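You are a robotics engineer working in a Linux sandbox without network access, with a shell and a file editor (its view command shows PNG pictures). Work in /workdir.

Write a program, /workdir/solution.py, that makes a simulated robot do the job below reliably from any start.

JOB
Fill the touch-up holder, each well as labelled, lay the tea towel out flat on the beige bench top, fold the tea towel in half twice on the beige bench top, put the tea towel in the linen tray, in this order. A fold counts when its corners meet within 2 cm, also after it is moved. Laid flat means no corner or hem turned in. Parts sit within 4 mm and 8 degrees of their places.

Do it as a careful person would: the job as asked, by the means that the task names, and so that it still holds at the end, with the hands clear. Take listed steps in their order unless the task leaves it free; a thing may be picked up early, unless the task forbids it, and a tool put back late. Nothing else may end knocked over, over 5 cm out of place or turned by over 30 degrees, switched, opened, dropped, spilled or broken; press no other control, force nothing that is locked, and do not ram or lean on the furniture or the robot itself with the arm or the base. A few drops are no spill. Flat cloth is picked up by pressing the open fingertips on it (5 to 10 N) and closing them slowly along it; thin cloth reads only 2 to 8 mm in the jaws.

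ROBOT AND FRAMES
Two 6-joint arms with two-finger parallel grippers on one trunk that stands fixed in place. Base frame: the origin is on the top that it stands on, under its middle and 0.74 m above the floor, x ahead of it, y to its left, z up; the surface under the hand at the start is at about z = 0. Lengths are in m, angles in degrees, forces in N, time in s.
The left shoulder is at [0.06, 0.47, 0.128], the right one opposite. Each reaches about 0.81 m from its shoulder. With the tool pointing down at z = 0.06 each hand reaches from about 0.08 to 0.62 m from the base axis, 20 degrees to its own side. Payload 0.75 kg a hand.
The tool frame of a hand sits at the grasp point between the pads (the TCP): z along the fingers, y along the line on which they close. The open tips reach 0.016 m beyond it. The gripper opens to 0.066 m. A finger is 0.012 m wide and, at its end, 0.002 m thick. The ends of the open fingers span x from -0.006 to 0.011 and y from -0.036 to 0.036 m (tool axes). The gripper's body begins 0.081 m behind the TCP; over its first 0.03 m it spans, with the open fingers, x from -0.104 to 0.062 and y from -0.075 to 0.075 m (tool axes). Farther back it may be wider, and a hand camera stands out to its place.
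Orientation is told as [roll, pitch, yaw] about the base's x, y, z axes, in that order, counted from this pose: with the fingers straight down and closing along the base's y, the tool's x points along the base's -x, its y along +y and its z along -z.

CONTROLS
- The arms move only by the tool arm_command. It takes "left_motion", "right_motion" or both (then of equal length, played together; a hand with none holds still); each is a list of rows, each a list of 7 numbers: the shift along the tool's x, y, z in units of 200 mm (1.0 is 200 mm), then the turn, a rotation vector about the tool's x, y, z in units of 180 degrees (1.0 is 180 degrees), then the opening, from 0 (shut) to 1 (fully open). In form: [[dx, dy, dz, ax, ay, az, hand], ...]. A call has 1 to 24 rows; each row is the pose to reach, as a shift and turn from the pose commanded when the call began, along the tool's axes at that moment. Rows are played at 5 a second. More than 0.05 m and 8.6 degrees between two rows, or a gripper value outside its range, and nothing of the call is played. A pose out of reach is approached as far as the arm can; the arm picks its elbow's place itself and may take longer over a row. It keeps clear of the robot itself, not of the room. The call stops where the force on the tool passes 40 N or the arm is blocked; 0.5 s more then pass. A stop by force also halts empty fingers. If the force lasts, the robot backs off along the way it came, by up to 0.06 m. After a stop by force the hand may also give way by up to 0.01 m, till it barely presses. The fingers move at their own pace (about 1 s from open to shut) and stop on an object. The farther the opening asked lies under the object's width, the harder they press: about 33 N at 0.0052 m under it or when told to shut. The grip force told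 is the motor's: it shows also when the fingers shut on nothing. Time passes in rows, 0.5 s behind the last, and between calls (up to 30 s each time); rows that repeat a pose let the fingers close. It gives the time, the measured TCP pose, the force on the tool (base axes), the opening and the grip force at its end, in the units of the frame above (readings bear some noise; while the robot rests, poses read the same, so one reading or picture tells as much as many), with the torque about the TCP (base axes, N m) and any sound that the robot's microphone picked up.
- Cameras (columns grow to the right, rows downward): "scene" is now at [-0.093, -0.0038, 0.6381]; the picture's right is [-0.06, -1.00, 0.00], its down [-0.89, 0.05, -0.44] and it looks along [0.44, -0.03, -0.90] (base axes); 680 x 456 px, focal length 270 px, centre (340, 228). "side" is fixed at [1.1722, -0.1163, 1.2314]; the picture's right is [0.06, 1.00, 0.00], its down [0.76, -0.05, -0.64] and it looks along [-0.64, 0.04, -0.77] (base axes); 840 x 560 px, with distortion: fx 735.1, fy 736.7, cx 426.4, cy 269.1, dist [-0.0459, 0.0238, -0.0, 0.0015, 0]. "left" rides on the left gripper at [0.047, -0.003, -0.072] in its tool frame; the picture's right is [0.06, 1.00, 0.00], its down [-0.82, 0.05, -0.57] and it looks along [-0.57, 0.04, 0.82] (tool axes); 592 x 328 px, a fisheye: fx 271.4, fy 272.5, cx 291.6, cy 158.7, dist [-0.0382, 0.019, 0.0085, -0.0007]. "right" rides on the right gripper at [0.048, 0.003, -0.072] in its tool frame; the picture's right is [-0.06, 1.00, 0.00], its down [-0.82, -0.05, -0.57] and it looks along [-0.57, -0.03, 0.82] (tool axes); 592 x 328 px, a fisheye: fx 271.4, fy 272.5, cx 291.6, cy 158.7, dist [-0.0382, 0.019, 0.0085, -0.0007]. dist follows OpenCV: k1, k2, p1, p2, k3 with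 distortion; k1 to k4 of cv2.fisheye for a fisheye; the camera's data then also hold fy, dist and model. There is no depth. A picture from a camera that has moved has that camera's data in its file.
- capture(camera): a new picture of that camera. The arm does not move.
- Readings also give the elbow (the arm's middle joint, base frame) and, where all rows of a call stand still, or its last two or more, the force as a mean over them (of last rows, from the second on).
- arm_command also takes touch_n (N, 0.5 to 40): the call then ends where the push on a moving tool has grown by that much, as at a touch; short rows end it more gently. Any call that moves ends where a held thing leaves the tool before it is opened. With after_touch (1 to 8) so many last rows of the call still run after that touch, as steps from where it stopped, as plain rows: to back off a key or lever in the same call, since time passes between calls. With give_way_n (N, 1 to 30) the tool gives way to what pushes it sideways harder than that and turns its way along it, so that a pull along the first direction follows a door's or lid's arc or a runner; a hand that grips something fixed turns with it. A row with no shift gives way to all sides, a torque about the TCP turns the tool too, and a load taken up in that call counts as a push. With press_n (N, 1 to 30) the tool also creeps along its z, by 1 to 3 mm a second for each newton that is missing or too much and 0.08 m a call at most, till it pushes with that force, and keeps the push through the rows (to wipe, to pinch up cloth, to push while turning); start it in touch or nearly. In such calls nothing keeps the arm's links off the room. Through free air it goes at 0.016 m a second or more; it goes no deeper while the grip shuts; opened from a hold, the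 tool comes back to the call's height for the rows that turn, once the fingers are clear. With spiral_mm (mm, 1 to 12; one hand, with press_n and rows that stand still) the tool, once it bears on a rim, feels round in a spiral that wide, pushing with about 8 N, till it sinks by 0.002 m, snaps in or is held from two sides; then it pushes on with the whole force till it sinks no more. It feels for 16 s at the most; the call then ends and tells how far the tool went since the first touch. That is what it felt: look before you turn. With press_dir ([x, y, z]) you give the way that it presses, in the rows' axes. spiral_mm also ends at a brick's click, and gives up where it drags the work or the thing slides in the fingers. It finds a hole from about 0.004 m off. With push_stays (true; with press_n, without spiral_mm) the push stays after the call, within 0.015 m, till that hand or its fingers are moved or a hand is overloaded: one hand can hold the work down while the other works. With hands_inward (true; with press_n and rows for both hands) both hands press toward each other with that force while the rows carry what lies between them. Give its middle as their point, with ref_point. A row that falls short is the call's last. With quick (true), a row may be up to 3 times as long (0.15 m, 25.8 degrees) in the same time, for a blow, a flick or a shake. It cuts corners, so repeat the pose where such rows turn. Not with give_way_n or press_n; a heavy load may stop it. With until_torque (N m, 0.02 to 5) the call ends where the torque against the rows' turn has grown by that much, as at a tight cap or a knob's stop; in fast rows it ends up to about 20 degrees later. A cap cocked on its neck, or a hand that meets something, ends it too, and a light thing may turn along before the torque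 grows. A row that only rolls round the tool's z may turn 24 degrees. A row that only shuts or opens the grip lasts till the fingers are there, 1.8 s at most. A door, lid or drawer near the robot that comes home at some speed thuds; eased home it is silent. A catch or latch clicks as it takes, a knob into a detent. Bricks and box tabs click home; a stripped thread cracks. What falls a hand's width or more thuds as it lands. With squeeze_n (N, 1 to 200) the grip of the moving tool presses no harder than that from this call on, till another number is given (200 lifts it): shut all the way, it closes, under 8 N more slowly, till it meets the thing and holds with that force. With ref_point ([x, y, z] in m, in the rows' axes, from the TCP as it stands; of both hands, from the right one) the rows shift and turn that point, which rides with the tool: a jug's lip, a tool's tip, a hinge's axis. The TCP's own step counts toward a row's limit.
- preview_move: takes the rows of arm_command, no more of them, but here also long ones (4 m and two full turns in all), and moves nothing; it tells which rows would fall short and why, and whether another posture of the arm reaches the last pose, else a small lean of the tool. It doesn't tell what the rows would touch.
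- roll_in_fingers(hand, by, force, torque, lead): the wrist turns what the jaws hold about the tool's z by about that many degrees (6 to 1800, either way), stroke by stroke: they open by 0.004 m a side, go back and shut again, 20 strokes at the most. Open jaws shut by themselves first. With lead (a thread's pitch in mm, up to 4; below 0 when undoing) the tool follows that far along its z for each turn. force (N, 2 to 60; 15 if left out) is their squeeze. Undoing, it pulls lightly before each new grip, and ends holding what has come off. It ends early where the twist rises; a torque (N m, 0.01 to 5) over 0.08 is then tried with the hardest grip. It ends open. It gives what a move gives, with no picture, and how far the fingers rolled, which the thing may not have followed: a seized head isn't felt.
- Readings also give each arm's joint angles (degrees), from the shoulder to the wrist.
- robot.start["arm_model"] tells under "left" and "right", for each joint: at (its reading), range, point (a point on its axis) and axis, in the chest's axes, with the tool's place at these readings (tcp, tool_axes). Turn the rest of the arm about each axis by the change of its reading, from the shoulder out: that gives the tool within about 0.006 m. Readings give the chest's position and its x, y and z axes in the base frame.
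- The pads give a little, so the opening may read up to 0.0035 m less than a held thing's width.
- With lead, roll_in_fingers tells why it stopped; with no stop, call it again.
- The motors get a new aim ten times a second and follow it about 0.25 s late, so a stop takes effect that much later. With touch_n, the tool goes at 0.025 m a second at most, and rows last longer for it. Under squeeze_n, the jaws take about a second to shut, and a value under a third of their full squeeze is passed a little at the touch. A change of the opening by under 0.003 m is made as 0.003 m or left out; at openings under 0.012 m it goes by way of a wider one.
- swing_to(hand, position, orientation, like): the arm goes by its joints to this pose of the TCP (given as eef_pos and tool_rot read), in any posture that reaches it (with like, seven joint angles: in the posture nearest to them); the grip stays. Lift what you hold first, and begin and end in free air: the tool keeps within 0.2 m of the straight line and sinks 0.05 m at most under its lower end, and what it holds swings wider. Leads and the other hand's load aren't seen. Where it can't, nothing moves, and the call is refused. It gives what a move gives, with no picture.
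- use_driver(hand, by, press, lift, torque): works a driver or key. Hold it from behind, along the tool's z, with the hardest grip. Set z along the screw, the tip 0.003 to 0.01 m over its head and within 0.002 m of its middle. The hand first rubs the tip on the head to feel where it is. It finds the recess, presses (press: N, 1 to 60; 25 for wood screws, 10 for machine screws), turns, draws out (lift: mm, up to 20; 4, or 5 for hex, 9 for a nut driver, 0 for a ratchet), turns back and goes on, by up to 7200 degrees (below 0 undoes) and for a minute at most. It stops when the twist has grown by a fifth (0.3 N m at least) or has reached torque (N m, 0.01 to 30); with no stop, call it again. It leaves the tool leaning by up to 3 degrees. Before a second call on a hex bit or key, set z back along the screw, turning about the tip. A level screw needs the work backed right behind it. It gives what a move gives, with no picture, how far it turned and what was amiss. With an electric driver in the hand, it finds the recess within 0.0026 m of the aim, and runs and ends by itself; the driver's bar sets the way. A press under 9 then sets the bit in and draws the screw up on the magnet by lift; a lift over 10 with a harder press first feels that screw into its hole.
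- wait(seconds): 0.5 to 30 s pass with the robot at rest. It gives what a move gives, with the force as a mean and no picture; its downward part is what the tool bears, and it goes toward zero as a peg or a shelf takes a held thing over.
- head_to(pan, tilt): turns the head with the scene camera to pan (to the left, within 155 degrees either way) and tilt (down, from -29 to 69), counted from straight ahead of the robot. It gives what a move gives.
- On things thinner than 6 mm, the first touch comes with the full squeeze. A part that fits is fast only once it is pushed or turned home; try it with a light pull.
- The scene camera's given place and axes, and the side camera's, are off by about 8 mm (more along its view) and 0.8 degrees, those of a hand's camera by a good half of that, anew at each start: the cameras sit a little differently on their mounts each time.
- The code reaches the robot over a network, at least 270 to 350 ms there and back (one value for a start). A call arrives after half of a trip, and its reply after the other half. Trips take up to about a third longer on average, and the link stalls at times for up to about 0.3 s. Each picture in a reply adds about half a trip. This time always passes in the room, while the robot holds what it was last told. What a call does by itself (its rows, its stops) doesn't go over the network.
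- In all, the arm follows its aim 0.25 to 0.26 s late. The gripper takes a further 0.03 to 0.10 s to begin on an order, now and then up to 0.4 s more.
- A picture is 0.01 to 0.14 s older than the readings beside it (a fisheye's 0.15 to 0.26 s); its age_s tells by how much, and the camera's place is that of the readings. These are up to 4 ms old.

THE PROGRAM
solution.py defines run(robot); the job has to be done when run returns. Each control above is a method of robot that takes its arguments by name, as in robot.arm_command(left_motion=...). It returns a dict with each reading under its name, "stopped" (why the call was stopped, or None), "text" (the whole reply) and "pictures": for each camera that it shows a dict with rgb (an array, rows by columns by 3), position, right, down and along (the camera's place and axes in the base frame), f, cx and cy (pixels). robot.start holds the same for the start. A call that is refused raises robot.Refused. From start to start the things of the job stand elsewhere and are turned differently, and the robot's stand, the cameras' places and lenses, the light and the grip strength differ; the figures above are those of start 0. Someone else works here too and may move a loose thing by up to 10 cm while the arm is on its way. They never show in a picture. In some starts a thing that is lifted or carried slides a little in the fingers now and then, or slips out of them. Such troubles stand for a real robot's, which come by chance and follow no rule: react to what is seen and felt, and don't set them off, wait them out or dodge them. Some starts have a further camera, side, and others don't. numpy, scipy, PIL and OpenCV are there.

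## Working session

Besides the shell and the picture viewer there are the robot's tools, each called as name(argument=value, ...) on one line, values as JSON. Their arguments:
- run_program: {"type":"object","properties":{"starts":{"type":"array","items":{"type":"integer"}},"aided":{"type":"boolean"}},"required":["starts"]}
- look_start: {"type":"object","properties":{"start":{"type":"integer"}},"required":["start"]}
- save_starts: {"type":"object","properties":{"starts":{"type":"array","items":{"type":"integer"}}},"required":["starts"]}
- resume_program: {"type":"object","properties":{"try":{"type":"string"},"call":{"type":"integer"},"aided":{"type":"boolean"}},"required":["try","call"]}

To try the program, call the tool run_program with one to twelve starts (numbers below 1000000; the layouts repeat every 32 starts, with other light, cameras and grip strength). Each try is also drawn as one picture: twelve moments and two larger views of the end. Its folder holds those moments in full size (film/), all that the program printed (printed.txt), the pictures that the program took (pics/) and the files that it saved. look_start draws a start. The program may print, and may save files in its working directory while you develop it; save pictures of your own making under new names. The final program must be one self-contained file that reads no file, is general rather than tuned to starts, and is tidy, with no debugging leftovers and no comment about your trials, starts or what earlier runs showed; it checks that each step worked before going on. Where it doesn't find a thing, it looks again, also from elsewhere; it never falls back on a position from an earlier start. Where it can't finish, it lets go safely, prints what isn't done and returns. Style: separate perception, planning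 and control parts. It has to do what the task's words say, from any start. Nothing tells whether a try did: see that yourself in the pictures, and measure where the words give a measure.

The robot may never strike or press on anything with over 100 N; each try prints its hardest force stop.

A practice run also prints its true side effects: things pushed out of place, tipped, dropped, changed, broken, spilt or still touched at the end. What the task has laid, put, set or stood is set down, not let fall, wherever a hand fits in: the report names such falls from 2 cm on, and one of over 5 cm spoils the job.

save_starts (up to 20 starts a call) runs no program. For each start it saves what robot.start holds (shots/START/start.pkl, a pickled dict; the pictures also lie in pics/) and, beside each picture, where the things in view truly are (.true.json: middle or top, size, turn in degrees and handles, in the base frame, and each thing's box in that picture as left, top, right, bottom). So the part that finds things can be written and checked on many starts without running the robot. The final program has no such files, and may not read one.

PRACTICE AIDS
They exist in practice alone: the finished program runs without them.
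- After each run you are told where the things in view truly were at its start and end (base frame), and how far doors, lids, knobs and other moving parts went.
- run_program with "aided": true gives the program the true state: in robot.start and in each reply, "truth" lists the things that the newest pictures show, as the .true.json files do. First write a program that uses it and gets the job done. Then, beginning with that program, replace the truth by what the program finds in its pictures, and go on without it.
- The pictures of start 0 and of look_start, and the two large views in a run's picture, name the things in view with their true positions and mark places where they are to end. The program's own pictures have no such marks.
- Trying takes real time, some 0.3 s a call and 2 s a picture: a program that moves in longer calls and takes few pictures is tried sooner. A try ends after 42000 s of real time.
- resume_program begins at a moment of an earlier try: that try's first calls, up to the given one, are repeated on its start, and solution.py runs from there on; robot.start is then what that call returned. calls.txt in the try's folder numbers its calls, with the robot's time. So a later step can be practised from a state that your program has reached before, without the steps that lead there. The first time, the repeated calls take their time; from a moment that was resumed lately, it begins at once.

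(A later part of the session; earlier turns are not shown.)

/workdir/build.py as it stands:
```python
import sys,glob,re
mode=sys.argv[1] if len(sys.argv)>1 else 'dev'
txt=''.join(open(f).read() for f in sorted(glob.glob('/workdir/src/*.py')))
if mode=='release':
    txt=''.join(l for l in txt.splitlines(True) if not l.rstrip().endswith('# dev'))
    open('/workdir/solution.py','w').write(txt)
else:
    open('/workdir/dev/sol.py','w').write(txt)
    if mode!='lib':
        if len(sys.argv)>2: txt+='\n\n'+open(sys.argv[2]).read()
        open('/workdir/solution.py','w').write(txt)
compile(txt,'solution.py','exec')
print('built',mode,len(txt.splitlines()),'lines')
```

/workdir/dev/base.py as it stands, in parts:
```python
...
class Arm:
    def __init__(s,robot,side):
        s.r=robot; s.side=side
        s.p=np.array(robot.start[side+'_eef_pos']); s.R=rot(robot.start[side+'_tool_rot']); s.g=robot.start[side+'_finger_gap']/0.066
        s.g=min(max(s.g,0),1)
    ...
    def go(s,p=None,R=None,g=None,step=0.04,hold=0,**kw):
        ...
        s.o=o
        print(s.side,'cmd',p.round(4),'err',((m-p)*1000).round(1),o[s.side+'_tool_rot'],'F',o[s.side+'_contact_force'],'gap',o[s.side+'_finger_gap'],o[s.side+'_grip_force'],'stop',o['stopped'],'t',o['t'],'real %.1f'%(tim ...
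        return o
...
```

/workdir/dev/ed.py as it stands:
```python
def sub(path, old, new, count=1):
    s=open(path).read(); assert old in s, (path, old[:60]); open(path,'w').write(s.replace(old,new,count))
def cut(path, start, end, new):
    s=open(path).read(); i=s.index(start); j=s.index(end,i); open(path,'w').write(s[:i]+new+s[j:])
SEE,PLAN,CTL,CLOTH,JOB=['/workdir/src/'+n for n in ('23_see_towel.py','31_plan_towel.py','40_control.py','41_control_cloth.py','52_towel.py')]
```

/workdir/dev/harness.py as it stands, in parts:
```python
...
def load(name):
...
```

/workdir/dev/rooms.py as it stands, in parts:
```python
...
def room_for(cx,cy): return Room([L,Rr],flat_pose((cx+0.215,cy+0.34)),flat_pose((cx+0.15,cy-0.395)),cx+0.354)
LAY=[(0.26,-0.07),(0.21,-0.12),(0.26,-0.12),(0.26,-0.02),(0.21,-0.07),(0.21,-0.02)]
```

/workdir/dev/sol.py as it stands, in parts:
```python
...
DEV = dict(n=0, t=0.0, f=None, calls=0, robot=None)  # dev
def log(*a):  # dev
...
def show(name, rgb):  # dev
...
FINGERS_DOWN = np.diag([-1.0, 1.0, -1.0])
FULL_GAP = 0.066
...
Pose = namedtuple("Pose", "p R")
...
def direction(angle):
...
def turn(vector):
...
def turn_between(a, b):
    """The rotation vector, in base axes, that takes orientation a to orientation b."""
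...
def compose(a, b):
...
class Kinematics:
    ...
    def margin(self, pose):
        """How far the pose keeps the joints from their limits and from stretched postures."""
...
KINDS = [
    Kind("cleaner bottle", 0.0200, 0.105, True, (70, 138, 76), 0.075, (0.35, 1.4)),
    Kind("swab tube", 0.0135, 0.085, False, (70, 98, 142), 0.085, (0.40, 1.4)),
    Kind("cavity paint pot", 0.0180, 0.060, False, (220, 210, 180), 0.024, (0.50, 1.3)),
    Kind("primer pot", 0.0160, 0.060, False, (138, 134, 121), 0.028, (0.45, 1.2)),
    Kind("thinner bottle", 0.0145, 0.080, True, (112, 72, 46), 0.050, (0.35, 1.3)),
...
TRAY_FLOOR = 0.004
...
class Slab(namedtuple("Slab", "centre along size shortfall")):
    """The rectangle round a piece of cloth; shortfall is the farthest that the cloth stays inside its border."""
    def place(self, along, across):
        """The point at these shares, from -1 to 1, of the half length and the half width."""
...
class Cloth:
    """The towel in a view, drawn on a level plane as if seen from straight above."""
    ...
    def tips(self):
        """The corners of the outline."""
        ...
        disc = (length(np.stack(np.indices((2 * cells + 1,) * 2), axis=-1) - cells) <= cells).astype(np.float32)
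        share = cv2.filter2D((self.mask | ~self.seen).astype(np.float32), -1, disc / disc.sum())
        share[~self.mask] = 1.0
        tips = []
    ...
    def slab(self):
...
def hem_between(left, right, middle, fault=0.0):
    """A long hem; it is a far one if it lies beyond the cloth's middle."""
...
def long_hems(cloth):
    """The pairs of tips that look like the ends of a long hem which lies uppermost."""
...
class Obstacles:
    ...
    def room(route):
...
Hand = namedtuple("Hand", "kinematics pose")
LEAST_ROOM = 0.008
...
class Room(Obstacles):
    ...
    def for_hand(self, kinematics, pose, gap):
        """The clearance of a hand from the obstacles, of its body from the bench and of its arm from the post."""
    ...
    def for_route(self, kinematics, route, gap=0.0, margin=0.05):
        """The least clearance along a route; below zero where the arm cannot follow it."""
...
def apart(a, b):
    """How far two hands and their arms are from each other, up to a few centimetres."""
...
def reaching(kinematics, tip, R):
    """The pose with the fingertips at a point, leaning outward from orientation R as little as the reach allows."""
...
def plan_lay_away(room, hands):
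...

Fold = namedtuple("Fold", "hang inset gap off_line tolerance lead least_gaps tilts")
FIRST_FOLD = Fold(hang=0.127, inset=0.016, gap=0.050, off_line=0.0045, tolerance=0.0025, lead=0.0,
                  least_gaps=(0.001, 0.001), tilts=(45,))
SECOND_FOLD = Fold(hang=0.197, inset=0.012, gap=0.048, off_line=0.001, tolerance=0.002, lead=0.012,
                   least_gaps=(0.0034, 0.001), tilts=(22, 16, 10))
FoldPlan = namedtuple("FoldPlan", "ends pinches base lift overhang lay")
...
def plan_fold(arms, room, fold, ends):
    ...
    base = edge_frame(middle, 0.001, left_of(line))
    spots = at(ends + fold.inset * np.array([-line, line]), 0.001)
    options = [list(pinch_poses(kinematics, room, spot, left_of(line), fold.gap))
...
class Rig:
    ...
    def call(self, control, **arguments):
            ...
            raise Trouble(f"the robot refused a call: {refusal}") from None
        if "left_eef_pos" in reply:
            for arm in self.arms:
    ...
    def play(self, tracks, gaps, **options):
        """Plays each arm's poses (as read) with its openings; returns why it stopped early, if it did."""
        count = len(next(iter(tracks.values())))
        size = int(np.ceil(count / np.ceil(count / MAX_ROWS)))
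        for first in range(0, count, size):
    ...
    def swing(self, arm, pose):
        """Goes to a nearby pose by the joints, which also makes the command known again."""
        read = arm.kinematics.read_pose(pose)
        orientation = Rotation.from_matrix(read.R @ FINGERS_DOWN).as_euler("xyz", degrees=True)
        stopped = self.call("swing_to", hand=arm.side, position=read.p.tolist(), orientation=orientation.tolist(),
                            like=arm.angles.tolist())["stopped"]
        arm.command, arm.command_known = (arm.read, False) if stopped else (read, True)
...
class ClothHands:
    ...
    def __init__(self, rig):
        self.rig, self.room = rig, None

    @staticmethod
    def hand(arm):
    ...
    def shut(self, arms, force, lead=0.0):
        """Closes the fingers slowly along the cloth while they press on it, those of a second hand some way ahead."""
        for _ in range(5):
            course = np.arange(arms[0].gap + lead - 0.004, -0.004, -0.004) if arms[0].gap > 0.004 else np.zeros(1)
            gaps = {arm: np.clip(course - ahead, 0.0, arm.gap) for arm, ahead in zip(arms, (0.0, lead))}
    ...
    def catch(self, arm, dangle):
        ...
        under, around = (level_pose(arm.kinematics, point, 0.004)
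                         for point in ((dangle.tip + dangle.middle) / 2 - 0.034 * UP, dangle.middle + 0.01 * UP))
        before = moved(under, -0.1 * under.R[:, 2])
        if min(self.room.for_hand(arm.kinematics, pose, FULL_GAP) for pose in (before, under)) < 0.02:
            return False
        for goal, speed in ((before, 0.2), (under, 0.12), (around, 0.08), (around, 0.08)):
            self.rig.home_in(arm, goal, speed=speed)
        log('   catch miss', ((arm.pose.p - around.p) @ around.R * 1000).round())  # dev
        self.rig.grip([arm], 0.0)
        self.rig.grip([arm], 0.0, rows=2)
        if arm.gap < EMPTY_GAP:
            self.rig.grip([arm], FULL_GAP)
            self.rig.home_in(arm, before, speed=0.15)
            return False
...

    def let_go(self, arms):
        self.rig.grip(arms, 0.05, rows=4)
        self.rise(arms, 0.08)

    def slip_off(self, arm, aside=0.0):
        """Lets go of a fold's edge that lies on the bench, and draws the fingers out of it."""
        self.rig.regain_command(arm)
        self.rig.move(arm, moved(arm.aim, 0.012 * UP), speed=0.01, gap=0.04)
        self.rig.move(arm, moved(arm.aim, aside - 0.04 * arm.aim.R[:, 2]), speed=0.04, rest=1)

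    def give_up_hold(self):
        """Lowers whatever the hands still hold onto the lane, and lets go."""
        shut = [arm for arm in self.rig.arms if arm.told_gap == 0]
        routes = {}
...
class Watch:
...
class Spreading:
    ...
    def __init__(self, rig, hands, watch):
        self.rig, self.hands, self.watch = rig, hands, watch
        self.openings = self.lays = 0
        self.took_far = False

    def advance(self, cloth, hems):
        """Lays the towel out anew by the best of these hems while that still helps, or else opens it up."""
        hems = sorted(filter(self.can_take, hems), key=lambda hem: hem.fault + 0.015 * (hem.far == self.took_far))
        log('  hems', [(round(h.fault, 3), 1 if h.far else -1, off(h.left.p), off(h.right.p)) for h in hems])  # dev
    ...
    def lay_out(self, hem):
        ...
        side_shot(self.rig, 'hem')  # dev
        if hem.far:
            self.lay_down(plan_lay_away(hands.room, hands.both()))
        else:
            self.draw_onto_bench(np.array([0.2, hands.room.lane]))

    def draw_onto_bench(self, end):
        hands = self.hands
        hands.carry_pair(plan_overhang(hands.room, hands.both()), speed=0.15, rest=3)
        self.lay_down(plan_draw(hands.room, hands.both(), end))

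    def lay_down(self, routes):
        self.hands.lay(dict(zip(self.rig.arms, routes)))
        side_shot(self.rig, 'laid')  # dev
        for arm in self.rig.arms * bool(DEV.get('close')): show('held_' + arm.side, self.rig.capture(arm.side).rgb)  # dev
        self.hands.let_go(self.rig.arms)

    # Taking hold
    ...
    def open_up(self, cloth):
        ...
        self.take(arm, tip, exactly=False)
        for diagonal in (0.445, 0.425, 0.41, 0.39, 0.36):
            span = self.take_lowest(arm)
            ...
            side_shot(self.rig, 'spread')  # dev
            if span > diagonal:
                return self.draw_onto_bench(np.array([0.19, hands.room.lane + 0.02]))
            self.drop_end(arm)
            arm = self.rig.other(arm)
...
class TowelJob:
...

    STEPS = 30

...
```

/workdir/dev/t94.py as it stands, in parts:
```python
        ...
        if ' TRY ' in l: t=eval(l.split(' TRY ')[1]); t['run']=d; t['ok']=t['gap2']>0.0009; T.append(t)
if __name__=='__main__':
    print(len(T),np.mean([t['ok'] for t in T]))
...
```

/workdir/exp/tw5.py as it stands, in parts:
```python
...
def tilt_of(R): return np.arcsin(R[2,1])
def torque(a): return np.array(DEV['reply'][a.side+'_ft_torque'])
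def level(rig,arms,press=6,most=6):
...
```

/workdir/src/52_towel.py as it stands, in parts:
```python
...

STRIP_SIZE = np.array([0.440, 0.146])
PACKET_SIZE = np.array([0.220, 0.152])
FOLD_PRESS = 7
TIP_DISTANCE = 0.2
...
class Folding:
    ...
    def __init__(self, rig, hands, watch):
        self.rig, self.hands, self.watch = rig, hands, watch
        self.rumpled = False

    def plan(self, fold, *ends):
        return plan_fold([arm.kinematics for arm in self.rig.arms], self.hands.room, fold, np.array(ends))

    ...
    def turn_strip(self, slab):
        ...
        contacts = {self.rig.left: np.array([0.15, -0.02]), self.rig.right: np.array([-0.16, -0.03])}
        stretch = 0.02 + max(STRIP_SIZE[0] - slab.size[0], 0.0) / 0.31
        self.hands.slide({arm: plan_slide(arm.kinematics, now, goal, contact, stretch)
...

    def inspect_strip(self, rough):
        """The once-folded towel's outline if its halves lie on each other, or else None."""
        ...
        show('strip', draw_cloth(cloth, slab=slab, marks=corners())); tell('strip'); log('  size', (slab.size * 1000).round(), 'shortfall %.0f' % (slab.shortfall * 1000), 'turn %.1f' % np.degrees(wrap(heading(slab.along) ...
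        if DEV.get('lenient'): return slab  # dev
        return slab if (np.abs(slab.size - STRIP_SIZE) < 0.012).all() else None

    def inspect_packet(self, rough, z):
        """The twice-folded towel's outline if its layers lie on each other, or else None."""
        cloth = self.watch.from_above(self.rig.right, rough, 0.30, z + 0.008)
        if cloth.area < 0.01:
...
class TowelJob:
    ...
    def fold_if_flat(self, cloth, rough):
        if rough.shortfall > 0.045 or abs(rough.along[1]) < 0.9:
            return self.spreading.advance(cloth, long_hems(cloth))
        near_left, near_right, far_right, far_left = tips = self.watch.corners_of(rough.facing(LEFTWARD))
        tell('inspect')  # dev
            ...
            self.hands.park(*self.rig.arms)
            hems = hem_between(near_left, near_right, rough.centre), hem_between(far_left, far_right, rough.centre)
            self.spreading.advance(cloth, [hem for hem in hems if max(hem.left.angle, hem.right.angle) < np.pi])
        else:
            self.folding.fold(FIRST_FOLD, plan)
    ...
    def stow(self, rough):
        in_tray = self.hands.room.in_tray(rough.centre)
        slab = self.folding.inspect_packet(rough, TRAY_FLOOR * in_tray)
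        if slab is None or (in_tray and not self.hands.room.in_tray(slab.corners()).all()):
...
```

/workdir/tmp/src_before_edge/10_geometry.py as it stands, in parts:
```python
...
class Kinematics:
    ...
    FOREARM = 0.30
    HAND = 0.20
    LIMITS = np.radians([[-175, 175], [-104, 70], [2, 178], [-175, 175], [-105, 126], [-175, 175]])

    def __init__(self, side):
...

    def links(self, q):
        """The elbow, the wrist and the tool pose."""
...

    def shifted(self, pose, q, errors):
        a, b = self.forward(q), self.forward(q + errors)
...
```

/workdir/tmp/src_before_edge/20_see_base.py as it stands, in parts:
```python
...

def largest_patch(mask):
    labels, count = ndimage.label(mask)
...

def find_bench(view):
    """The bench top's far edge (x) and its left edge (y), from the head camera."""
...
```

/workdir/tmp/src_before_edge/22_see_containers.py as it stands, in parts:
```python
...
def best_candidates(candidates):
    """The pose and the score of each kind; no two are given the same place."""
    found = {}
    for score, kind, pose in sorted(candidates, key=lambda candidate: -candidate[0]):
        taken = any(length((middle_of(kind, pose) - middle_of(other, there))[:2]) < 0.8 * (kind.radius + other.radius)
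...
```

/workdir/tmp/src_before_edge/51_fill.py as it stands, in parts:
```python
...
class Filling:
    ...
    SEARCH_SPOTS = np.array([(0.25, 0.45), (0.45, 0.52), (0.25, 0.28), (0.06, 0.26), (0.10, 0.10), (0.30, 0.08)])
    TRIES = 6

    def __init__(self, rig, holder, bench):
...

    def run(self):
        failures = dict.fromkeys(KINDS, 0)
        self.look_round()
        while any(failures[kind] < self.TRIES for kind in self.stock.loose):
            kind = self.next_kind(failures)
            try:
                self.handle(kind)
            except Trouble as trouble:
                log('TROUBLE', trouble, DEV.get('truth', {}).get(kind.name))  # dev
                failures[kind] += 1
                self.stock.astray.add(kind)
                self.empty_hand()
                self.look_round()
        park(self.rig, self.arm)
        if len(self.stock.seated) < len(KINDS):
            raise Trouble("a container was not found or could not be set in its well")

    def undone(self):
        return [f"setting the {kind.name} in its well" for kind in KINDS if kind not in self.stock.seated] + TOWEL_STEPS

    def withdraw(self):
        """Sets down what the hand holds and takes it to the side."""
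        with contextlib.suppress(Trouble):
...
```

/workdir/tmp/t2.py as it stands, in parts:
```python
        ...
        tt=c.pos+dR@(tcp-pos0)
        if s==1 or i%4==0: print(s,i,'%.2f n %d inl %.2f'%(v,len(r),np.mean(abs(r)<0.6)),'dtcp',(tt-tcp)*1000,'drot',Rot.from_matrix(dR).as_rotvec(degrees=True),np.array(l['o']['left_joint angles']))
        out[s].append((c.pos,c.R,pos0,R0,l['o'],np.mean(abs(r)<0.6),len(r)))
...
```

```bash
cd /workdir/dev; cat > e5.py <<'E'
from ed import *
S='/workdir/src/'
cut(S+'20_see_base.py','def largest_patch','def find_bench','')
sub(S+'22_see_containers.py','''    """The pose and the score of each kind; no two are given the same place."""
    found = {}
    for score, kind, pose in sorted(candidates, key=lambda candidate: -candidate[0]):''','''    """The pose and the score of each kind; no two get the same place, and a white one may be another's band."""
    found = {}
    for score, kind, pose in sorted(candidates, key=lambda each: -each[0] * (0.7 if is_white(each[1]) else 1.0)):''')
cut(S+'51_fill.py','    def run(self):','    def undone','''    def run(self):
        for _ in range(self.ROUNDS):
            self.seat_all_found()
            if len(self.stock.seated) == len(KINDS):
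                return park(self.rig, self.arm)
        raise Trouble("a container was not found or could not be set in its well")

    def seat_all_found(self):
        failures = dict.fromkeys(KINDS, 0)
        self.look_round()
        while any(failures[kind] < self.TRIES for kind in self.stock.loose):
            kind = self.next_kind(failures)
            try:
                self.handle(kind)
            except Trouble as trouble:
                log('TROUBLE', trouble, DEV.get('truth', {}).get(kind.name))  # dev
                failures[kind] += 1
                self.stock.astray.add(kind)
                self.empty_hand()
                self.look_round()

''')
sub(S+'51_fill.py','    TRIES = 6\n','    TRIES = 4\n    ROUNDS = 3\n')
G=S+'10_geometry.py'
sub(G,'    HAND = 0.20\n','    HAND = 0.20\n    WRIST_REACH = 0.6015\n')
sub(G,'''    def links(self, q):''','''    def to_readings(self, q):
        m = self.mirror
        return np.insert(np.degrees(q) * [m, 1, 1, m, 1, m], 2, 0.0)

    def links(self, q):''')
sub(G,'''    def shifted(self, pose, q, errors):''','''    def within_reach(self, pose):
        """The nearest pose that leaves the elbow bent; a straight one may go over to the wrong side."""
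        to_wrist = pose.p - self.HAND * pose.R[:, 2] - self.shoulder
        return moved(pose, unit(to_wrist) * min(self.WRIST_REACH - length(to_wrist), 0.0))

    def shifted(self, pose, q, errors):''')
sub(CTL,'''        count = len(next(iter(tracks.values())))
''','''        tracks = {arm: [arm.kinematics.within_reach(pose) for pose in poses] for arm, poses in tracks.items()}
        count = len(next(iter(tracks.values())))
''')
sub(CTL,'''        """Goes to a nearby pose by the joints, which also makes the command known again."""
        read = arm.kinematics.read_pose(pose)
''','''        """Goes to a nearby pose by the joints and with the elbow up, which also makes the command known again."""
        read = arm.kinematics.within_reach(arm.kinematics.read_pose(pose))
        like = arm.angles if arm.joints[2] > 0.3 else arm.kinematics.to_readings(arm.kinematics.inverse(read))
''')
sub(CTL,'like=arm.angles.tolist())','like=like.tolist())')

# holds from a catch
sub(CLOTH,'''        self.rig, self.room = rig, None
''','''        self.rig, self.room = rig, None
        self.deep_holds = set()
''')
sub(CLOTH,'''        for _ in range(5):
            course =''','''        self.deep_holds -= set(arms)
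        for _ in range(5):
            course =''')
sub(CLOTH,'''            return False
        return True

    # Moving with the cloth

    @staticmethod
    def check_carried(arms, stopped):
        if any(arm.gap < SHUT_GAP for arm in arms):''','''            return False
        self.deep_holds.add(arm)
        return True

    # Moving with the cloth

    def check_carried(self, arms, stopped):
        """Cloth that is held behind the fingertips may not show in their gap."""
        if any(arm.gap < SHUT_GAP for arm in set(arms) - self.deep_holds):''')
sub(CLOTH,'dangle.middle + 0.01 * UP','dangle.middle + 0.006 * UP')
cut(CLOTH,'    def let_go(self, arms):','    def slip_off','''    def let_go(self, arms):
        self.rig.grip(arms, RELEASE_GAP, rows=4)
        self.rise(arms, 0.08)

    def spill_corners(self, releases):
        """Lets go of pinched corners so that they open on the lower finger and are then stroked outward."""
        self.lay({arm: [release.leant] * 2 for arm, release in releases.items()})
        side_shot(self.rig, 'leant')  # dev
        routes = {arm: [moved(arm.aim, shift) for shift in release.shifts] for arm, release in releases.items()}
        self.rig.travel({arm: route[:-1] for arm, route in routes.items()}, speed=0.03, gap=RELEASE_GAP)
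        self.rise(list(releases), 0.06)

''')
sub(PLAN,'''Fold = namedtuple(''','''RELEASE_GAP = 0.05
Release = namedtuple("Release", "leant shifts")


def plan_release(room, hand, outward):
    """How a hand leans to point a held corner outward, opens away from its lower finger, and strokes on outward."""
    kinematics, start = hand
    for lean, stroke in itertools.product(DEV.get('leans', (42, 34, 26, 18)), (0.025, 0.0)):
        leant = tool_at(tip_of(start), pointing_down(yaw_of(start.R), np.radians(lean), heading(outward)))
        opened = np.sign(leant.R[2, 1]) * leant.R[:, 1] * RELEASE_GAP / 2
        shifts = [opened, opened + at(stroke * outward, 0.0), opened + at(stroke * outward, 0.06)]
        route = [start, leant] + [moved(leant, shift) for shift in shifts]
        if room.for_route(kinematics, route[1:], RELEASE_GAP) > LEAST_ROOM and room.for_route(kinematics, route[:2], margin=-1.0) > 0:
            log('  release lean', lean, stroke)  # dev
            return Release(leant, shifts)
    log('  release upright')  # dev
    return Release(start, [0.01 * UP] * 2)


Fold = namedtuple(''')
sub(JOB,'''        if hem.far:
            self.lay_down(plan_lay_away(hands.room, hands.both()))
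        else:
            self.draw_onto_bench(np.array([0.2, hands.room.lane]))

    def draw_onto_bench(self, end):
        hands = self.hands
        hands.carry_pair(plan_overhang(hands.room, hands.both()), speed=0.15, rest=3)
        self.lay_down(plan_draw(hands.room, hands.both(), end))
''','''        if hem.far:
            self.lay_down(plan_lay_away(hands.room, hands.both()))
        else:
            self.draw_onto_bench(np.array([0.2, hands.room.lane]))
        DEV['n'] += 1; DEV['leans'] = [(45, 38, 30, 20), (28, 20)][(DEV['n'] + int(hands.room.far_edge * 1e5)) % 2]; log('RELEASE', DEV['leans'][0])  # dev
        away = FORWARD if hem.far else -FORWARD
        hands.spill_corners({arm: plan_release(hands.room, Hand(arm.kinematics, arm.pose), unit(away + side * LEFTWARD))
                             for arm, side in zip(self.rig.arms, (1, -1))})

    def draw_onto_bench(self, end):
        hands = self.hands
        hands.carry_pair(plan_overhang(hands.room, hands.both()), speed=0.15, rest=3)
        self.lay_down(plan_draw(hands.room, hands.both(), end))
''')
sub(JOB,'''        for arm in self.rig.arms * bool(DEV.get('close')): show('held_' + arm.side, self.rig.capture(arm.side).rgb)  # dev
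        self.hands.let_go(self.rig.arms)
''','')
sub(JOB,'''        for diagonal in (0.445, 0.425, 0.41, 0.39, 0.36):''','''        for diagonal in (0.43, 0.385, 0.375, 0.36, 0.34):''')
sub(JOB,'''            if span > diagonal:
                return self.draw_onto_bench(np.array([0.19, hands.room.lane + 0.02]))
''','''            if span > diagonal or self.rig.other(arm).gap < SHUT_GAP:
                self.draw_onto_bench(np.array([0.19, hands.room.lane + 0.02]))
                return hands.let_go(self.rig.arms)
''')
sub(JOB,'hem.fault + 0.015 * (hem.far == self.took_far))','(hem.far == self.took_far, hem.fault))')
sub(JOB,'''            self.lays = 0
            self.open_up(cloth)''','''            self.lays, self.took_far = 0, False
            self.open_up(cloth)''')
sub(JOB,'STEPS = 30','STEPS = 45')
sub(SEE,'''        share = cv2.filter2D((self.mask | ~self.seen).astype(np.float32), -1, disc / disc.sum())
''','''        hidden_cloth = ~self.seen & (ndimage.distance_transform_edt(~self.mask) * self.chart.cell < 0.016)
        share = cv2.filter2D((self.mask | hidden_cloth).astype(np.float32), -1, disc / disc.sum())
''')
# folds
sub(PLAN,'''"hang inset gap off_line tolerance lead least_gaps tilts")
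FIRST_FOLD = Fold(hang=0.127, inset=0.016,''','''"hang insets gap off_line tolerance lead least_gaps tilts")
FIRST_FOLD = Fold(hang=0.127, insets=(0.016, 0.016),''')
sub(PLAN,'inset=0.012, gap=0.048','insets=(0.018, 0.012), gap=0.048')
sub(PLAN,'least_gaps=(0.0034, 0.001)','least_gaps=(0.001, 0.001)')
sub(PLAN,'ends + fold.inset * np.array([-line, line])','ends + np.array(fold.insets)[:, None] * [-line, line]')
E
python3 e5.py && cd .. && python3 build.py lib && cat dev/rooms.py
```

```text
built lib 3214 lines
from util import *
L,Rr=Kinematics('left'),Kinematics('right')
def room_for(cx,cy): return Room([L,Rr],flat_pose((cx+0.215,cy+0.34)),flat_pose((cx+0.15,cy-0.395)),cx+0.354)
LAY=[(0.26,-0.07),(0.21,-0.12),(0.26,-0.12),(0.26,-0.02),(0.21,-0.07),(0.21,-0.02)]
```

```bash
cd /workdir/dev; python3 - <<'E'
from ed import *
sub(PLAN,"room.for_route(kinematics, route[1:], RELEASE_GAP) > LEAST_ROOM and room.for_route(kinematics, route[:2], margin=-1.0) > 0:","room.for_route(kinematics, route, RELEASE_GAP) > LEAST_ROOM:")
E
cd ..; python3 build.py lib; cd dev; cat > t99.py <<'E'
from rooms import *
import sol
sol.log=lambda *a: None
for c in LAY:
    room=room_for(*c); out=[]
    for far in (True,False):
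        rel={}
        for k,side in ((L,1),(Rr,-1)):
            ow=unit(np.array([1.0 if far else -1.0,side])); rel[side]=[]
            for flip in (1,-1):
                tip=np.array([0.492 if far else 0.198,room.lane+side*0.181,0.038])
                st=reaching(k,tip,pointing_down(heading(ow)+flip*np.pi/2))
                if k.margin(st)<0.05: continue
                r=plan_release(room,Hand(k,st),ow); rel[side].append(r)
                out.append('%s%s%+d:%.0f/%.0f(%.0f)'%('F' if far else 'N','L' if side>0 else 'R',flip,np.degrees(np.arccos(min(1,-r.leant.R[2,2]))),length(r.shifts[1]-r.shifts[0])*1000,1000*room.for_hand(k,st,0.05)))
        out.append('apart %.3f'%min(apart(Hand(L,a.leant),Hand(Rr,b.leant)) for a in rel[1] for b in rel[-1]))
    print(c,*out)
    res=[]
    for dy in (-0.01,0.005):
      for tn in (-5,0,4):
        g=place_for_second_fold(room); s=Slab(g.p[:2]+[0.005,dy],direction(np.radians(tn)),np.array([0.436,0.147]),0)
        p=plan_fold([L,Rr],room,SECOND_FOLD,np.array([s.place(0,1),s.place(0,-1)]))
        res.append(None if p is None else [int(round(np.degrees(np.arccos(min(-q.R[2,2],1))))) for q in p.pinches]+[int(np.degrees(yaw_of(p.pinches[0].R)))])
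    print('   fold2',res)
E
time python3 t99.py
```

```text
built lib 3214 lines
(0.26, -0.07) FL-1:42/25(59) FR+1:42/25(50) FR-1:0/0(48) apart 0.039 NL+1:42/25(77) NL-1:42/25(105) NR+1:42/25(61) NR-1:42/25(62) apart 0.034
   fold2 [[20, 10, 85], [20, 10, 90], [20, 10, 93], [20, 10, 85], [20, 10, 90], [20, 10, 93]]
(0.21, -0.12) FL-1:9/0(57) FR+1:42/25(50) FR-1:0/0(48) apart 0.060 NL+1:42/25(71) NL-1:42/25(81) NR+1:42/25(26) NR-1:42/25(26) apart 0.034
   fold2 [[20, 20, -95], [20, 20, -90], [20, 20, -86], [20, 20, -95], [20, 20, -90], [20, 20, -86]]
(0.26, -0.12) FL-1:9/0(48) FR+1:42/25(50) FR-1:0/0(48) apart 0.060 NL+1:42/25(71) NL-1:42/25(95) NR+1:42/25(26) NR-1:42/25(26) apart 0.034
   fold2 [[25, 15, -95], [25, 15, -90], [25, 15, -86], [25, 15, -95], [25, 15, -90], [25, 15, -86]]
(0.26, -0.02) FL+1:36/0(-16) FL-1:42/25(59) FR+1:42/25(50) FR-1:0/0(48) apart 0.039 NL+1:42/25(103) NL-1:42/25(116) NR+1:42/25(74) NR-1:42/25(75) apart 0.034
   fold2 [[20, 10, 85], [20, 10, 90], [20, 10, 93], [20, 10, 85], [20, 10, 90], [20, 10, 93]]
(0.21, -0.07) FL-1:42/25(64) FR+1:42/25(50) FR-1:0/0(48) apart 0.039 NL+1:42/25(77) NL-1:42/25(81) NR+1:42/25(48) NR-1:42/25(50) apart 0.034
   fold2 [[15, 10, 85], [10, 15, 90], [10, 15, 93], [10, 15, 85], [10, 15, 90], [10, 15, 93]]
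(0.21, -0.02) FL+1:36/0(-7) FL-1:42/25(64) FR+1:42/25(50) FR-1:0/0(48) apart 0.039 NL+1:42/25(103) NL-1:42/25(81) NR+1:42/25(48) NR-1:42/25(50) apart 0.034
   fold2 [[10, 15, 85], [10, 15, 90], [10, 15, 93], [10, 15, 85], [10, 15, 90], [10, 15, 93]]
real	0m22.501s
user	0m22.563s
sys	0m0.050s
```

```bash
cd /workdir/dev; python3 - <<'E'
from ed import *
cut(PLAN,"    for lean, stroke in itertools.product(DEV","            log('  release lean'",'''    leans = (42, 34, 26, 18)
    leans = DEV.get('leans', leans)  # dev
    for lean, stroke in itertools.product(leans, (0.025, 0.0)):
        R = pointing_down(yaw_of(start.R), np.radians(lean), heading(outward))
        leant = tool_at(tip_of(start), reaching(kinematics, tip_of(start) + at(0.03 * outward, 0.015), R).R)
        opened = np.sign(leant.R[:2, 1] @ outward) * leant.R[:, 1] * RELEASE_GAP / 2
        shifts = [opened, opened + at(stroke * outward, 0.0)]
        route = [start, leant] + [moved(leant, shift) for shift in shifts]
        if room.for_route(kinematics, route, RELEASE_GAP) > LEAST_ROOM:
''')
sub(CLOTH,"{arm: route[:-1] for arm, route in routes.items()}","routes")
E
cd ..; python3 build.py lib; cd dev; sed -i 's/^    res=\[\]/    res=[]; continue/' t99.py; python3 t99.py; cat > t100.py <<'E'
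from util import *
import sol
sol.log=lambda *a: None
for r in sorted(glob.glob('/workdir/runs/088*')):
    out=[]
    for f in sorted(glob.glob(r+'/d*_survey.pkl')):
        d=pickle.load(open(f,'rb'))
        if 'colour' not in d: continue
        v=mkview(d['view']); v.colour=d['colour'].astype(np.float32); c=Cloth(v,Watch.BENCH)
        if not (ndimage.binary_dilation(c.mask,iterations=12)&~c.seen).any(): continue
        T=d['truth']; o=lambda p:'%d:%.0f'%(length(T[:,:2]-p).argmin(),1000*length(T[:,:2]-p).min())
        out.append(f[-15:-11]+' '+' '.join('%s(%s,%s)'%('F' if h.far else 'N',o(h.left.p),o(h.right.p)) for h in sorted(long_hems(c),key=lambda h:h.fault)))
    print(r[-2:],' | '.join(out))
E
python3 t100.py
```

```text
built lib 3217 lines
(0.26, -0.07) FL-1:42/25(59) FR+1:42/25(50) FR-1:0/0(48) apart 0.039 NL+1:42/25(77) NL-1:42/25(105) NR+1:42/25(61) NR-1:42/25(62) apart 0.034
(0.21, -0.12) FL-1:45/25(57) FR+1:42/25(50) FR-1:0/0(48) apart 0.058 NL+1:42/25(71) NL-1:42/25(81) NR+1:42/25(26) NR-1:42/25(26) apart 0.034
(0.26, -0.12) FL-1:45/25(48) FR+1:42/25(50) FR-1:0/0(48) apart 0.058 NL+1:42/25(71) NL-1:42/25(95) NR+1:42/25(26) NR-1:42/25(26) apart 0.034
(0.26, -0.02) FL+1:36/0(-16) FL-1:42/25(59) FR+1:42/25(50) FR-1:0/0(48) apart 0.039 NL+1:42/25(103) NL-1:42/25(116) NR+1:42/25(74) NR-1:42/25(75) apart 0.034
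(0.21, -0.07) FL-1:42/25(64) FR+1:42/25(50) FR-1:0/0(48) apart 0.039 NL+1:42/25(77) NL-1:42/25(81) NR+1:42/25(48) NR-1:42/25(50) apart 0.034
(0.21, -0.02) FL+1:36/0(-7) FL-1:42/25(64) FR+1:42/25(50) FR-1:0/0(48) apart 0.039 NL+1:42/25(103) NL-1:42/25(81) NR+1:42/25(48) NR-1:42/25(50) apart 0.034
32 0361 F(3:6,0:6) | 0452 
33 
34 
36 
37 
38 0388 N(2:2,1:4) F(3:47,0:28) | 0435 F(3:4,0:8) N(2:4,1:3)
39 0381 F(3:19,0:7) | 0463 N(2:1,1:6) F(3:2,0:11) | 0511 N(2:11,1:8) F(3:2,0:8) | 0560 N(2:0,1:8) F(3:3,0:8)
40 0349 N(2:2,1:12) F(3:1,0:2)
41 0538 F(3:3,0:4) N(2:4,1:3)
43 0400 F(3:18,0:8) | 0492 F(3:57,0:9) N(2:44,1:6) F(3:84,0:9)
52 
54 0406 F(3:6,0:9) N(2:7,1:15) N(2:7,1:54) | 0457 F(3:49,0:3) N(2:5,1:41) N(2:5,1:42) | 0510 F(3:82,0:8) N(2:8,1:23) F(3:75,0:8)
```

```bash
cd /workdir/dev; python3 - <<'E'
from util import *
d=pickle.load(open('/workdir/runs/088_start32/d0361_survey.pkl','rb'))
v=mkview(d['view']); v.colour=d['colour'].astype(np.float32); c=Cloth(v,Watch.BENCH)
print(d['truth']); print([(t.p.round(3),round(np.degrees(t.angle))) for t in c.tips()]); long_hems(c)
for band in (0.016,0.012,0.008,0):
    cells=15; disc = (length(np.stack(np.indices((2 * cells + 1,) * 2), axis=-1) - cells) <= cells).astype(np.float32)
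    h = ~c.seen & (ndimage.distance_transform_edt(~c.mask) * 0.002 < band)
    share = cv2.filter2D((c.mask | h).astype(np.float32), -1, disc / disc.sum()); m=c.mask&(length(c.chart.places-d['truth'][2,:2])<0.02); print(band,share[m].min())
E
```

```text
[[ 0.546 -0.233  0.001]
 [ 0.253 -0.211  0.001]
 [ 0.36   0.211  0.005]
 [ 0.497  0.184  0.009]]
[(array([ 0.247, -0.208]), 109), (array([0.503, 0.183]), 97), (array([ 0.54 , -0.234]), 113)]
[0 0]    hem? span 0.419 outside 0.00 weave 0.30 corner 0 off [503. 183.] z 0 corner 0 off [ 540. -234.] z 0
0.016 0.4315938
0.012 0.3977433
0.008 0.35684064
0 0.33145276
```

```bash
cd /workdir/dev; python3 - <<'E'
from ed import *
sub(SEE,"self.chart.cell < 0.016)","self.chart.cell < 0.011)")
sub(JOB,'''STRIP_SIZE = np.array([0.440, 0.146])
PACKET_SIZE = np.array([0.220, 0.152])
''','''STRIP_SIZE, STRIP_TOLERANCE = np.array([[0.436, 0.147], [0.010, 0.009]])
PACKET_SIZE, PACKET_TOLERANCE = np.array([[0.217, 0.153], [0.009, 0.012]])
SPREAD_IN_TRAY = np.array([0.013, 0.005])
''')
sub(JOB,"stretch = 0.02 + max(","stretch = 0.03 + max(")
sub(JOB,'''        self.rumpled = False

    def plan(''','''        self.rumpled = False
        self.rejections = 0

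    def plan(''')
sub(JOB,'''    def inspect_strip(self''','''    def judge(self, slab, size, tolerance):
        """The slab if it has this size, or else None; each rejection allows more for the camera's own error."""
        if (np.abs(slab.size - size) < tolerance + 0.002 * self.rejections).all():
            return slab
        log('REJECT')  # dev
        self.rejections += 1
        return None

    def inspect_strip(self''')
sub(JOB,'''        if DEV.get('lenient'): return slab  # dev
        return slab if (np.abs(slab.size - STRIP_SIZE) < 0.012).all() else None''','''        return self.judge(slab, STRIP_SIZE, STRIP_TOLERANCE)''')
sub(JOB,'''        if DEV.get('lenient'): return slab  # dev
        return slab if (np.abs(slab.size - PACKET_SIZE) < 0.02).all() else None''','''        return self.judge(slab, PACKET_SIZE + in_tray * SPREAD_IN_TRAY, PACKET_TOLERANCE + in_tray * 0.004)''')
sub(JOB,"def inspect_packet(self, rough, z):","def inspect_packet(self, rough, in_tray):")
sub(JOB,"0.30, z + 0.008)","0.30, in_tray * TRAY_FLOOR + 0.008)")
sub(JOB,"inspect_packet(rough, TRAY_FLOOR * in_tray)","inspect_packet(rough, in_tray)")
sub(JOB,'''        if rough.shortfall > 0.045 or abs(rough.along[1]) < 0.9:
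            return self.spreading.advance(cloth, long_hems(cloth))
''','''        hems = long_hems(cloth)
        if abs(rough.along[1]) < 0.9 or (rough.shortfall > 0.045 and len({hem.far for hem in hems}) == 2):
            return self.spreading.advance(cloth, hems)
''')
sub(JOB,'''            hems = hem_between(near_left, near_right, rough.centre), hem_between(far_left, far_right, rough.centre)
            self.spreading.advance(cloth, [hem for hem in hems if max(hem.left.angle, hem.right.angle) < np.pi])
''','''            hems += [hem_between(left, right, rough.centre, -1.0) for left, right in (tips[:2], tips[:1:-1])
                     if max(left.angle, right.angle) < np.pi]
            self.spreading.advance(cloth, hems)
''')
E
cd ..; sed -i 's/^DEV.update.*/DEV.update(cap=1050)/' exp/cap.py; python3 build.py dev exp/cap.py; sed -n '/    def advance/,/    def lay_down/p' src/52_towel.py | grep -v "# dev"; cat dev/tl.py
```

```text
built dev 3235 lines
    def advance(self, cloth, hems):
        """Lays the towel out anew by the best of these hems while that still helps, or else opens it up."""
        hems = sorted(filter(self.can_take, hems), key=lambda hem: (hem.far == self.took_far, hem.fault))
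        if hems and self.lays < (6 if cloth.area > 0.095 else 3):
            self.lays += 1
            self.lay_out(hems[0])
        else:
            self.lays, self.took_far = 0, False
            self.open_up(cloth)

    def lay_out(self, hem):
        """Takes a long hem by its corners, lifts it till the towel hangs free, and lays that down the same side up."""
        hands, self.took_far = self.hands, hem.far
        for arm, tip in zip(self.rig.arms, (hem.left, hem.right)):
            self.take(arm, tip, exactly=True)
        hands.carry_pair(plan_hem_lift(hands.room, hands.both(), hem.far), speed=0.15, rest=2)
        hands.pull_taut(0.005, 0.42, ease=0.005)
        if hem.far:
            self.lay_down(plan_lay_away(hands.room, hands.both()))
        else:
            self.draw_onto_bench(np.array([0.2, hands.room.lane]))
        away = FORWARD if hem.far else -FORWARD
        hands.spill_corners({arm: plan_release(hands.room, Hand(arm.kinematics, arm.pose), unit(away + side * LEFTWARD))
                             for arm, side in zip(self.rig.arms, (1, -1))})

    def draw_onto_bench(self, end):
        hands = self.hands
        hands.carry_pair(plan_overhang(hands.room, hands.both()), speed=0.15, rest=3)
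        self.lay_down(plan_draw(hands.room, hands.both(), end))

    def lay_down(self, routes):
import sys,re,glob
for d in sorted(glob.glob('/workdir/runs/'+sys.argv[1])):
    out=[]
    for l in open(d+'/log.txt'):
        m=re.match(r'\[(\d+) (\d+)\] +(.*)',l)
        if not m: continue
        c,t,s=m.groups()
        if s.startswith('FILLED'): out.append('F@'+t)
        elif s.startswith('STEP'): out.append('\n   [%s %s] f%s open %s:'%(c,t,s.split()[2],(re.findall(r'open ([\d.]+)',s)+['?'])[0]))
        elif s.startswith('TAKE') and 'Pinch' in s: out.append('%s%s%.1f'%('T' if 'press=6' in s or '7.5' in s or '0.044' in s else 'E',s.split()[1][0],float(re.search(r'\) gap ([\d.e-]+)',s)[1])*1000))
        elif s.startswith('CAUGHT'): out.append('C'+re.search(r'span ([\d.]+)',s)[1][1:])
        elif s.startswith('MISSED'): out.append('miss')
        elif s.startswith('TROUBLE'): out.append('!'+s[8:50])
        elif s.startswith('down TRUE') or s=='down': out.append('diag')
        elif s.startswith('hems'): out.append('H'+','.join(re.findall(r'\(-?[\d.]+, (-?1),',s)))
        elif s.startswith('laid'): out.append('laid')
        elif s.startswith('short'): out.append(re.sub(r'[ .]+',' ',s[6:]).replace(' angles ',''))
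        elif s.startswith('smoothed'): out.append('smooth')
        elif s.startswith('SHUT'): out.append(s)
        elif s.startswith(('strip','packet')): out.append(s.split()[0]+' '+re.search(r'01 .* 13 \d+',s)[0] if 'TRUE' in s else s)
        elif s.startswith(('DONE','CRASH')): out.append(s+'@'+t)
    print(d.split('/')[-1],' '.join(out))
```

```bash
cd /workdir/dev; python3 - <<'E'
from ed import *
sub(JOB,'''        """Lays the towel out anew by the best of these hems while that still helps, or else opens it up."""
        hems = sorted(filter(self.can_take, hems), key=lambda hem: (hem.far == self.took_far, hem.fault))
''','''        """Lays the towel out anew by the best of these hems while that still helps, or else opens it up.

        A pleat stays in the hem that was held, so the other hem is preferred.
        """
        repeat = 0.015 if cloth.area > 0.11 else 0.1
        hems = sorted(filter(self.can_take, hems), key=lambda hem: hem.fault + repeat * (hem.far == self.took_far))
''')
E
sed -i "s/elif s.startswith('smoothed'): out.append('smooth')/elif s.startswith('REJECT'): out.append(s)/" tl.py
cd ..; python3 build.py dev exp/cap.py; cd dev; cat > fake.py <<'E'
from rooms import *
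import sol
class Fake:
    class Refused(Exception): pass
    def __init__(s,poses):
        s.k=dict(left=L,right=Rr); s.p=dict(zip(s.k,poses)); s.g=dict(left=0.002,right=0.002); s.start=s.reply(); s.n=0
    def reply(s):
        r=dict(stopped=None)
        for a,k in s.k.items():
            p=s.p[a]; r.update({a+'_eef_pos':p.p,a+'_tool_rot':Rotation.from_matrix(p.R@FINGERS_DOWN).as_euler('xyz',degrees=True),a+'_joint angles':k.to_readings(k.inverse(p)),a+'_finger_gap':s.g[a],a+'_contact_force':[0,0,8],a+'_ft_torque':[0,0,0]})
        return r
    def arm_command(s,**kw):
        json.dumps(kw)
        for a in s.k:
            rows=kw.get(a+'_motion')
            if rows:
                b=q=s.p[a]
                for r in rows:
                    n=compose(b,Pose(np.array(r[:3])*0.2,turn(np.array(r[3:6])*np.pi))); assert length(n.p-q.p)<0.05 and length(turn_between(q.R,n.R))<np.radians(8.6); q=n
                s.p[a]=q; s.g[a]=max(0.002,r[6]*FULL_GAP); print(a,len(rows),tip_of(q).round(3),q.R[:,2].round(2),round(s.g[a],3))
        return s.reply()
    def swing_to(s,**kw): json.dumps(kw); return s.reply()
if __name__=='__main__':
    room=room_for(0.21,-0.12)
    ps=[reaching(k,np.array([0.492,room.lane+side*0.181,0.038]),pointing_down(side*np.pi/4-side*np.pi/2)) for k,side in ((L,1),(Rr,-1))]
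    rig=Rig(Fake(ps)); DEV['robot']=None; h=ClothHands(rig); h.room=room
    h.spill_corners({arm: plan_release(room, Hand(arm.kinematics, arm.pose), unit(FORWARD + side * LEFTWARD)) for arm, side in zip(rig.arms, (1, -1))})
    h.park(*rig.arms)
E
python3 fake.py
```

```text
built dev 3239 lines
[0 0]   release lean 42 0.025
[0 0]   release lean 42 0.025
left 6 [0.492 0.043 0.038] [ 0.6   0.36 -0.71] 0.002
right 6 [ 0.492 -0.319  0.038] [ 0.47 -0.47 -0.74] 0.002
[1 0]      lay [492.  43.  38.] [ 492. -319.   38.] want z 38 0.002 0.002
left 1 [0.492 0.043 0.038] [ 0.6   0.36 -0.71] 0.002
right 1 [ 0.492 -0.319  0.038] [ 0.47 -0.47 -0.74] 0.002
[2 0]      lay [492.  43.  38.] [ 492. -319.   38.] want z 38 0.002 0.002
left 9 [0.52  0.076 0.054] [ 0.6   0.36 -0.71] 0.05
right 9 [ 0.523 -0.35   0.055] [ 0.47 -0.47 -0.74] 0.05
left 5 [0.52  0.076 0.114] [ 0.6   0.36 -0.71] 0.05
right 5 [ 0.523 -0.35   0.115] [ 0.47 -0.47 -0.74] 0.05
right 10 [ 0.306 -0.484  0.234] [-0.  0. -1.] 0.066
left 15 [0.306 0.484 0.234] [ 0. -0. -1.] 0.066
```

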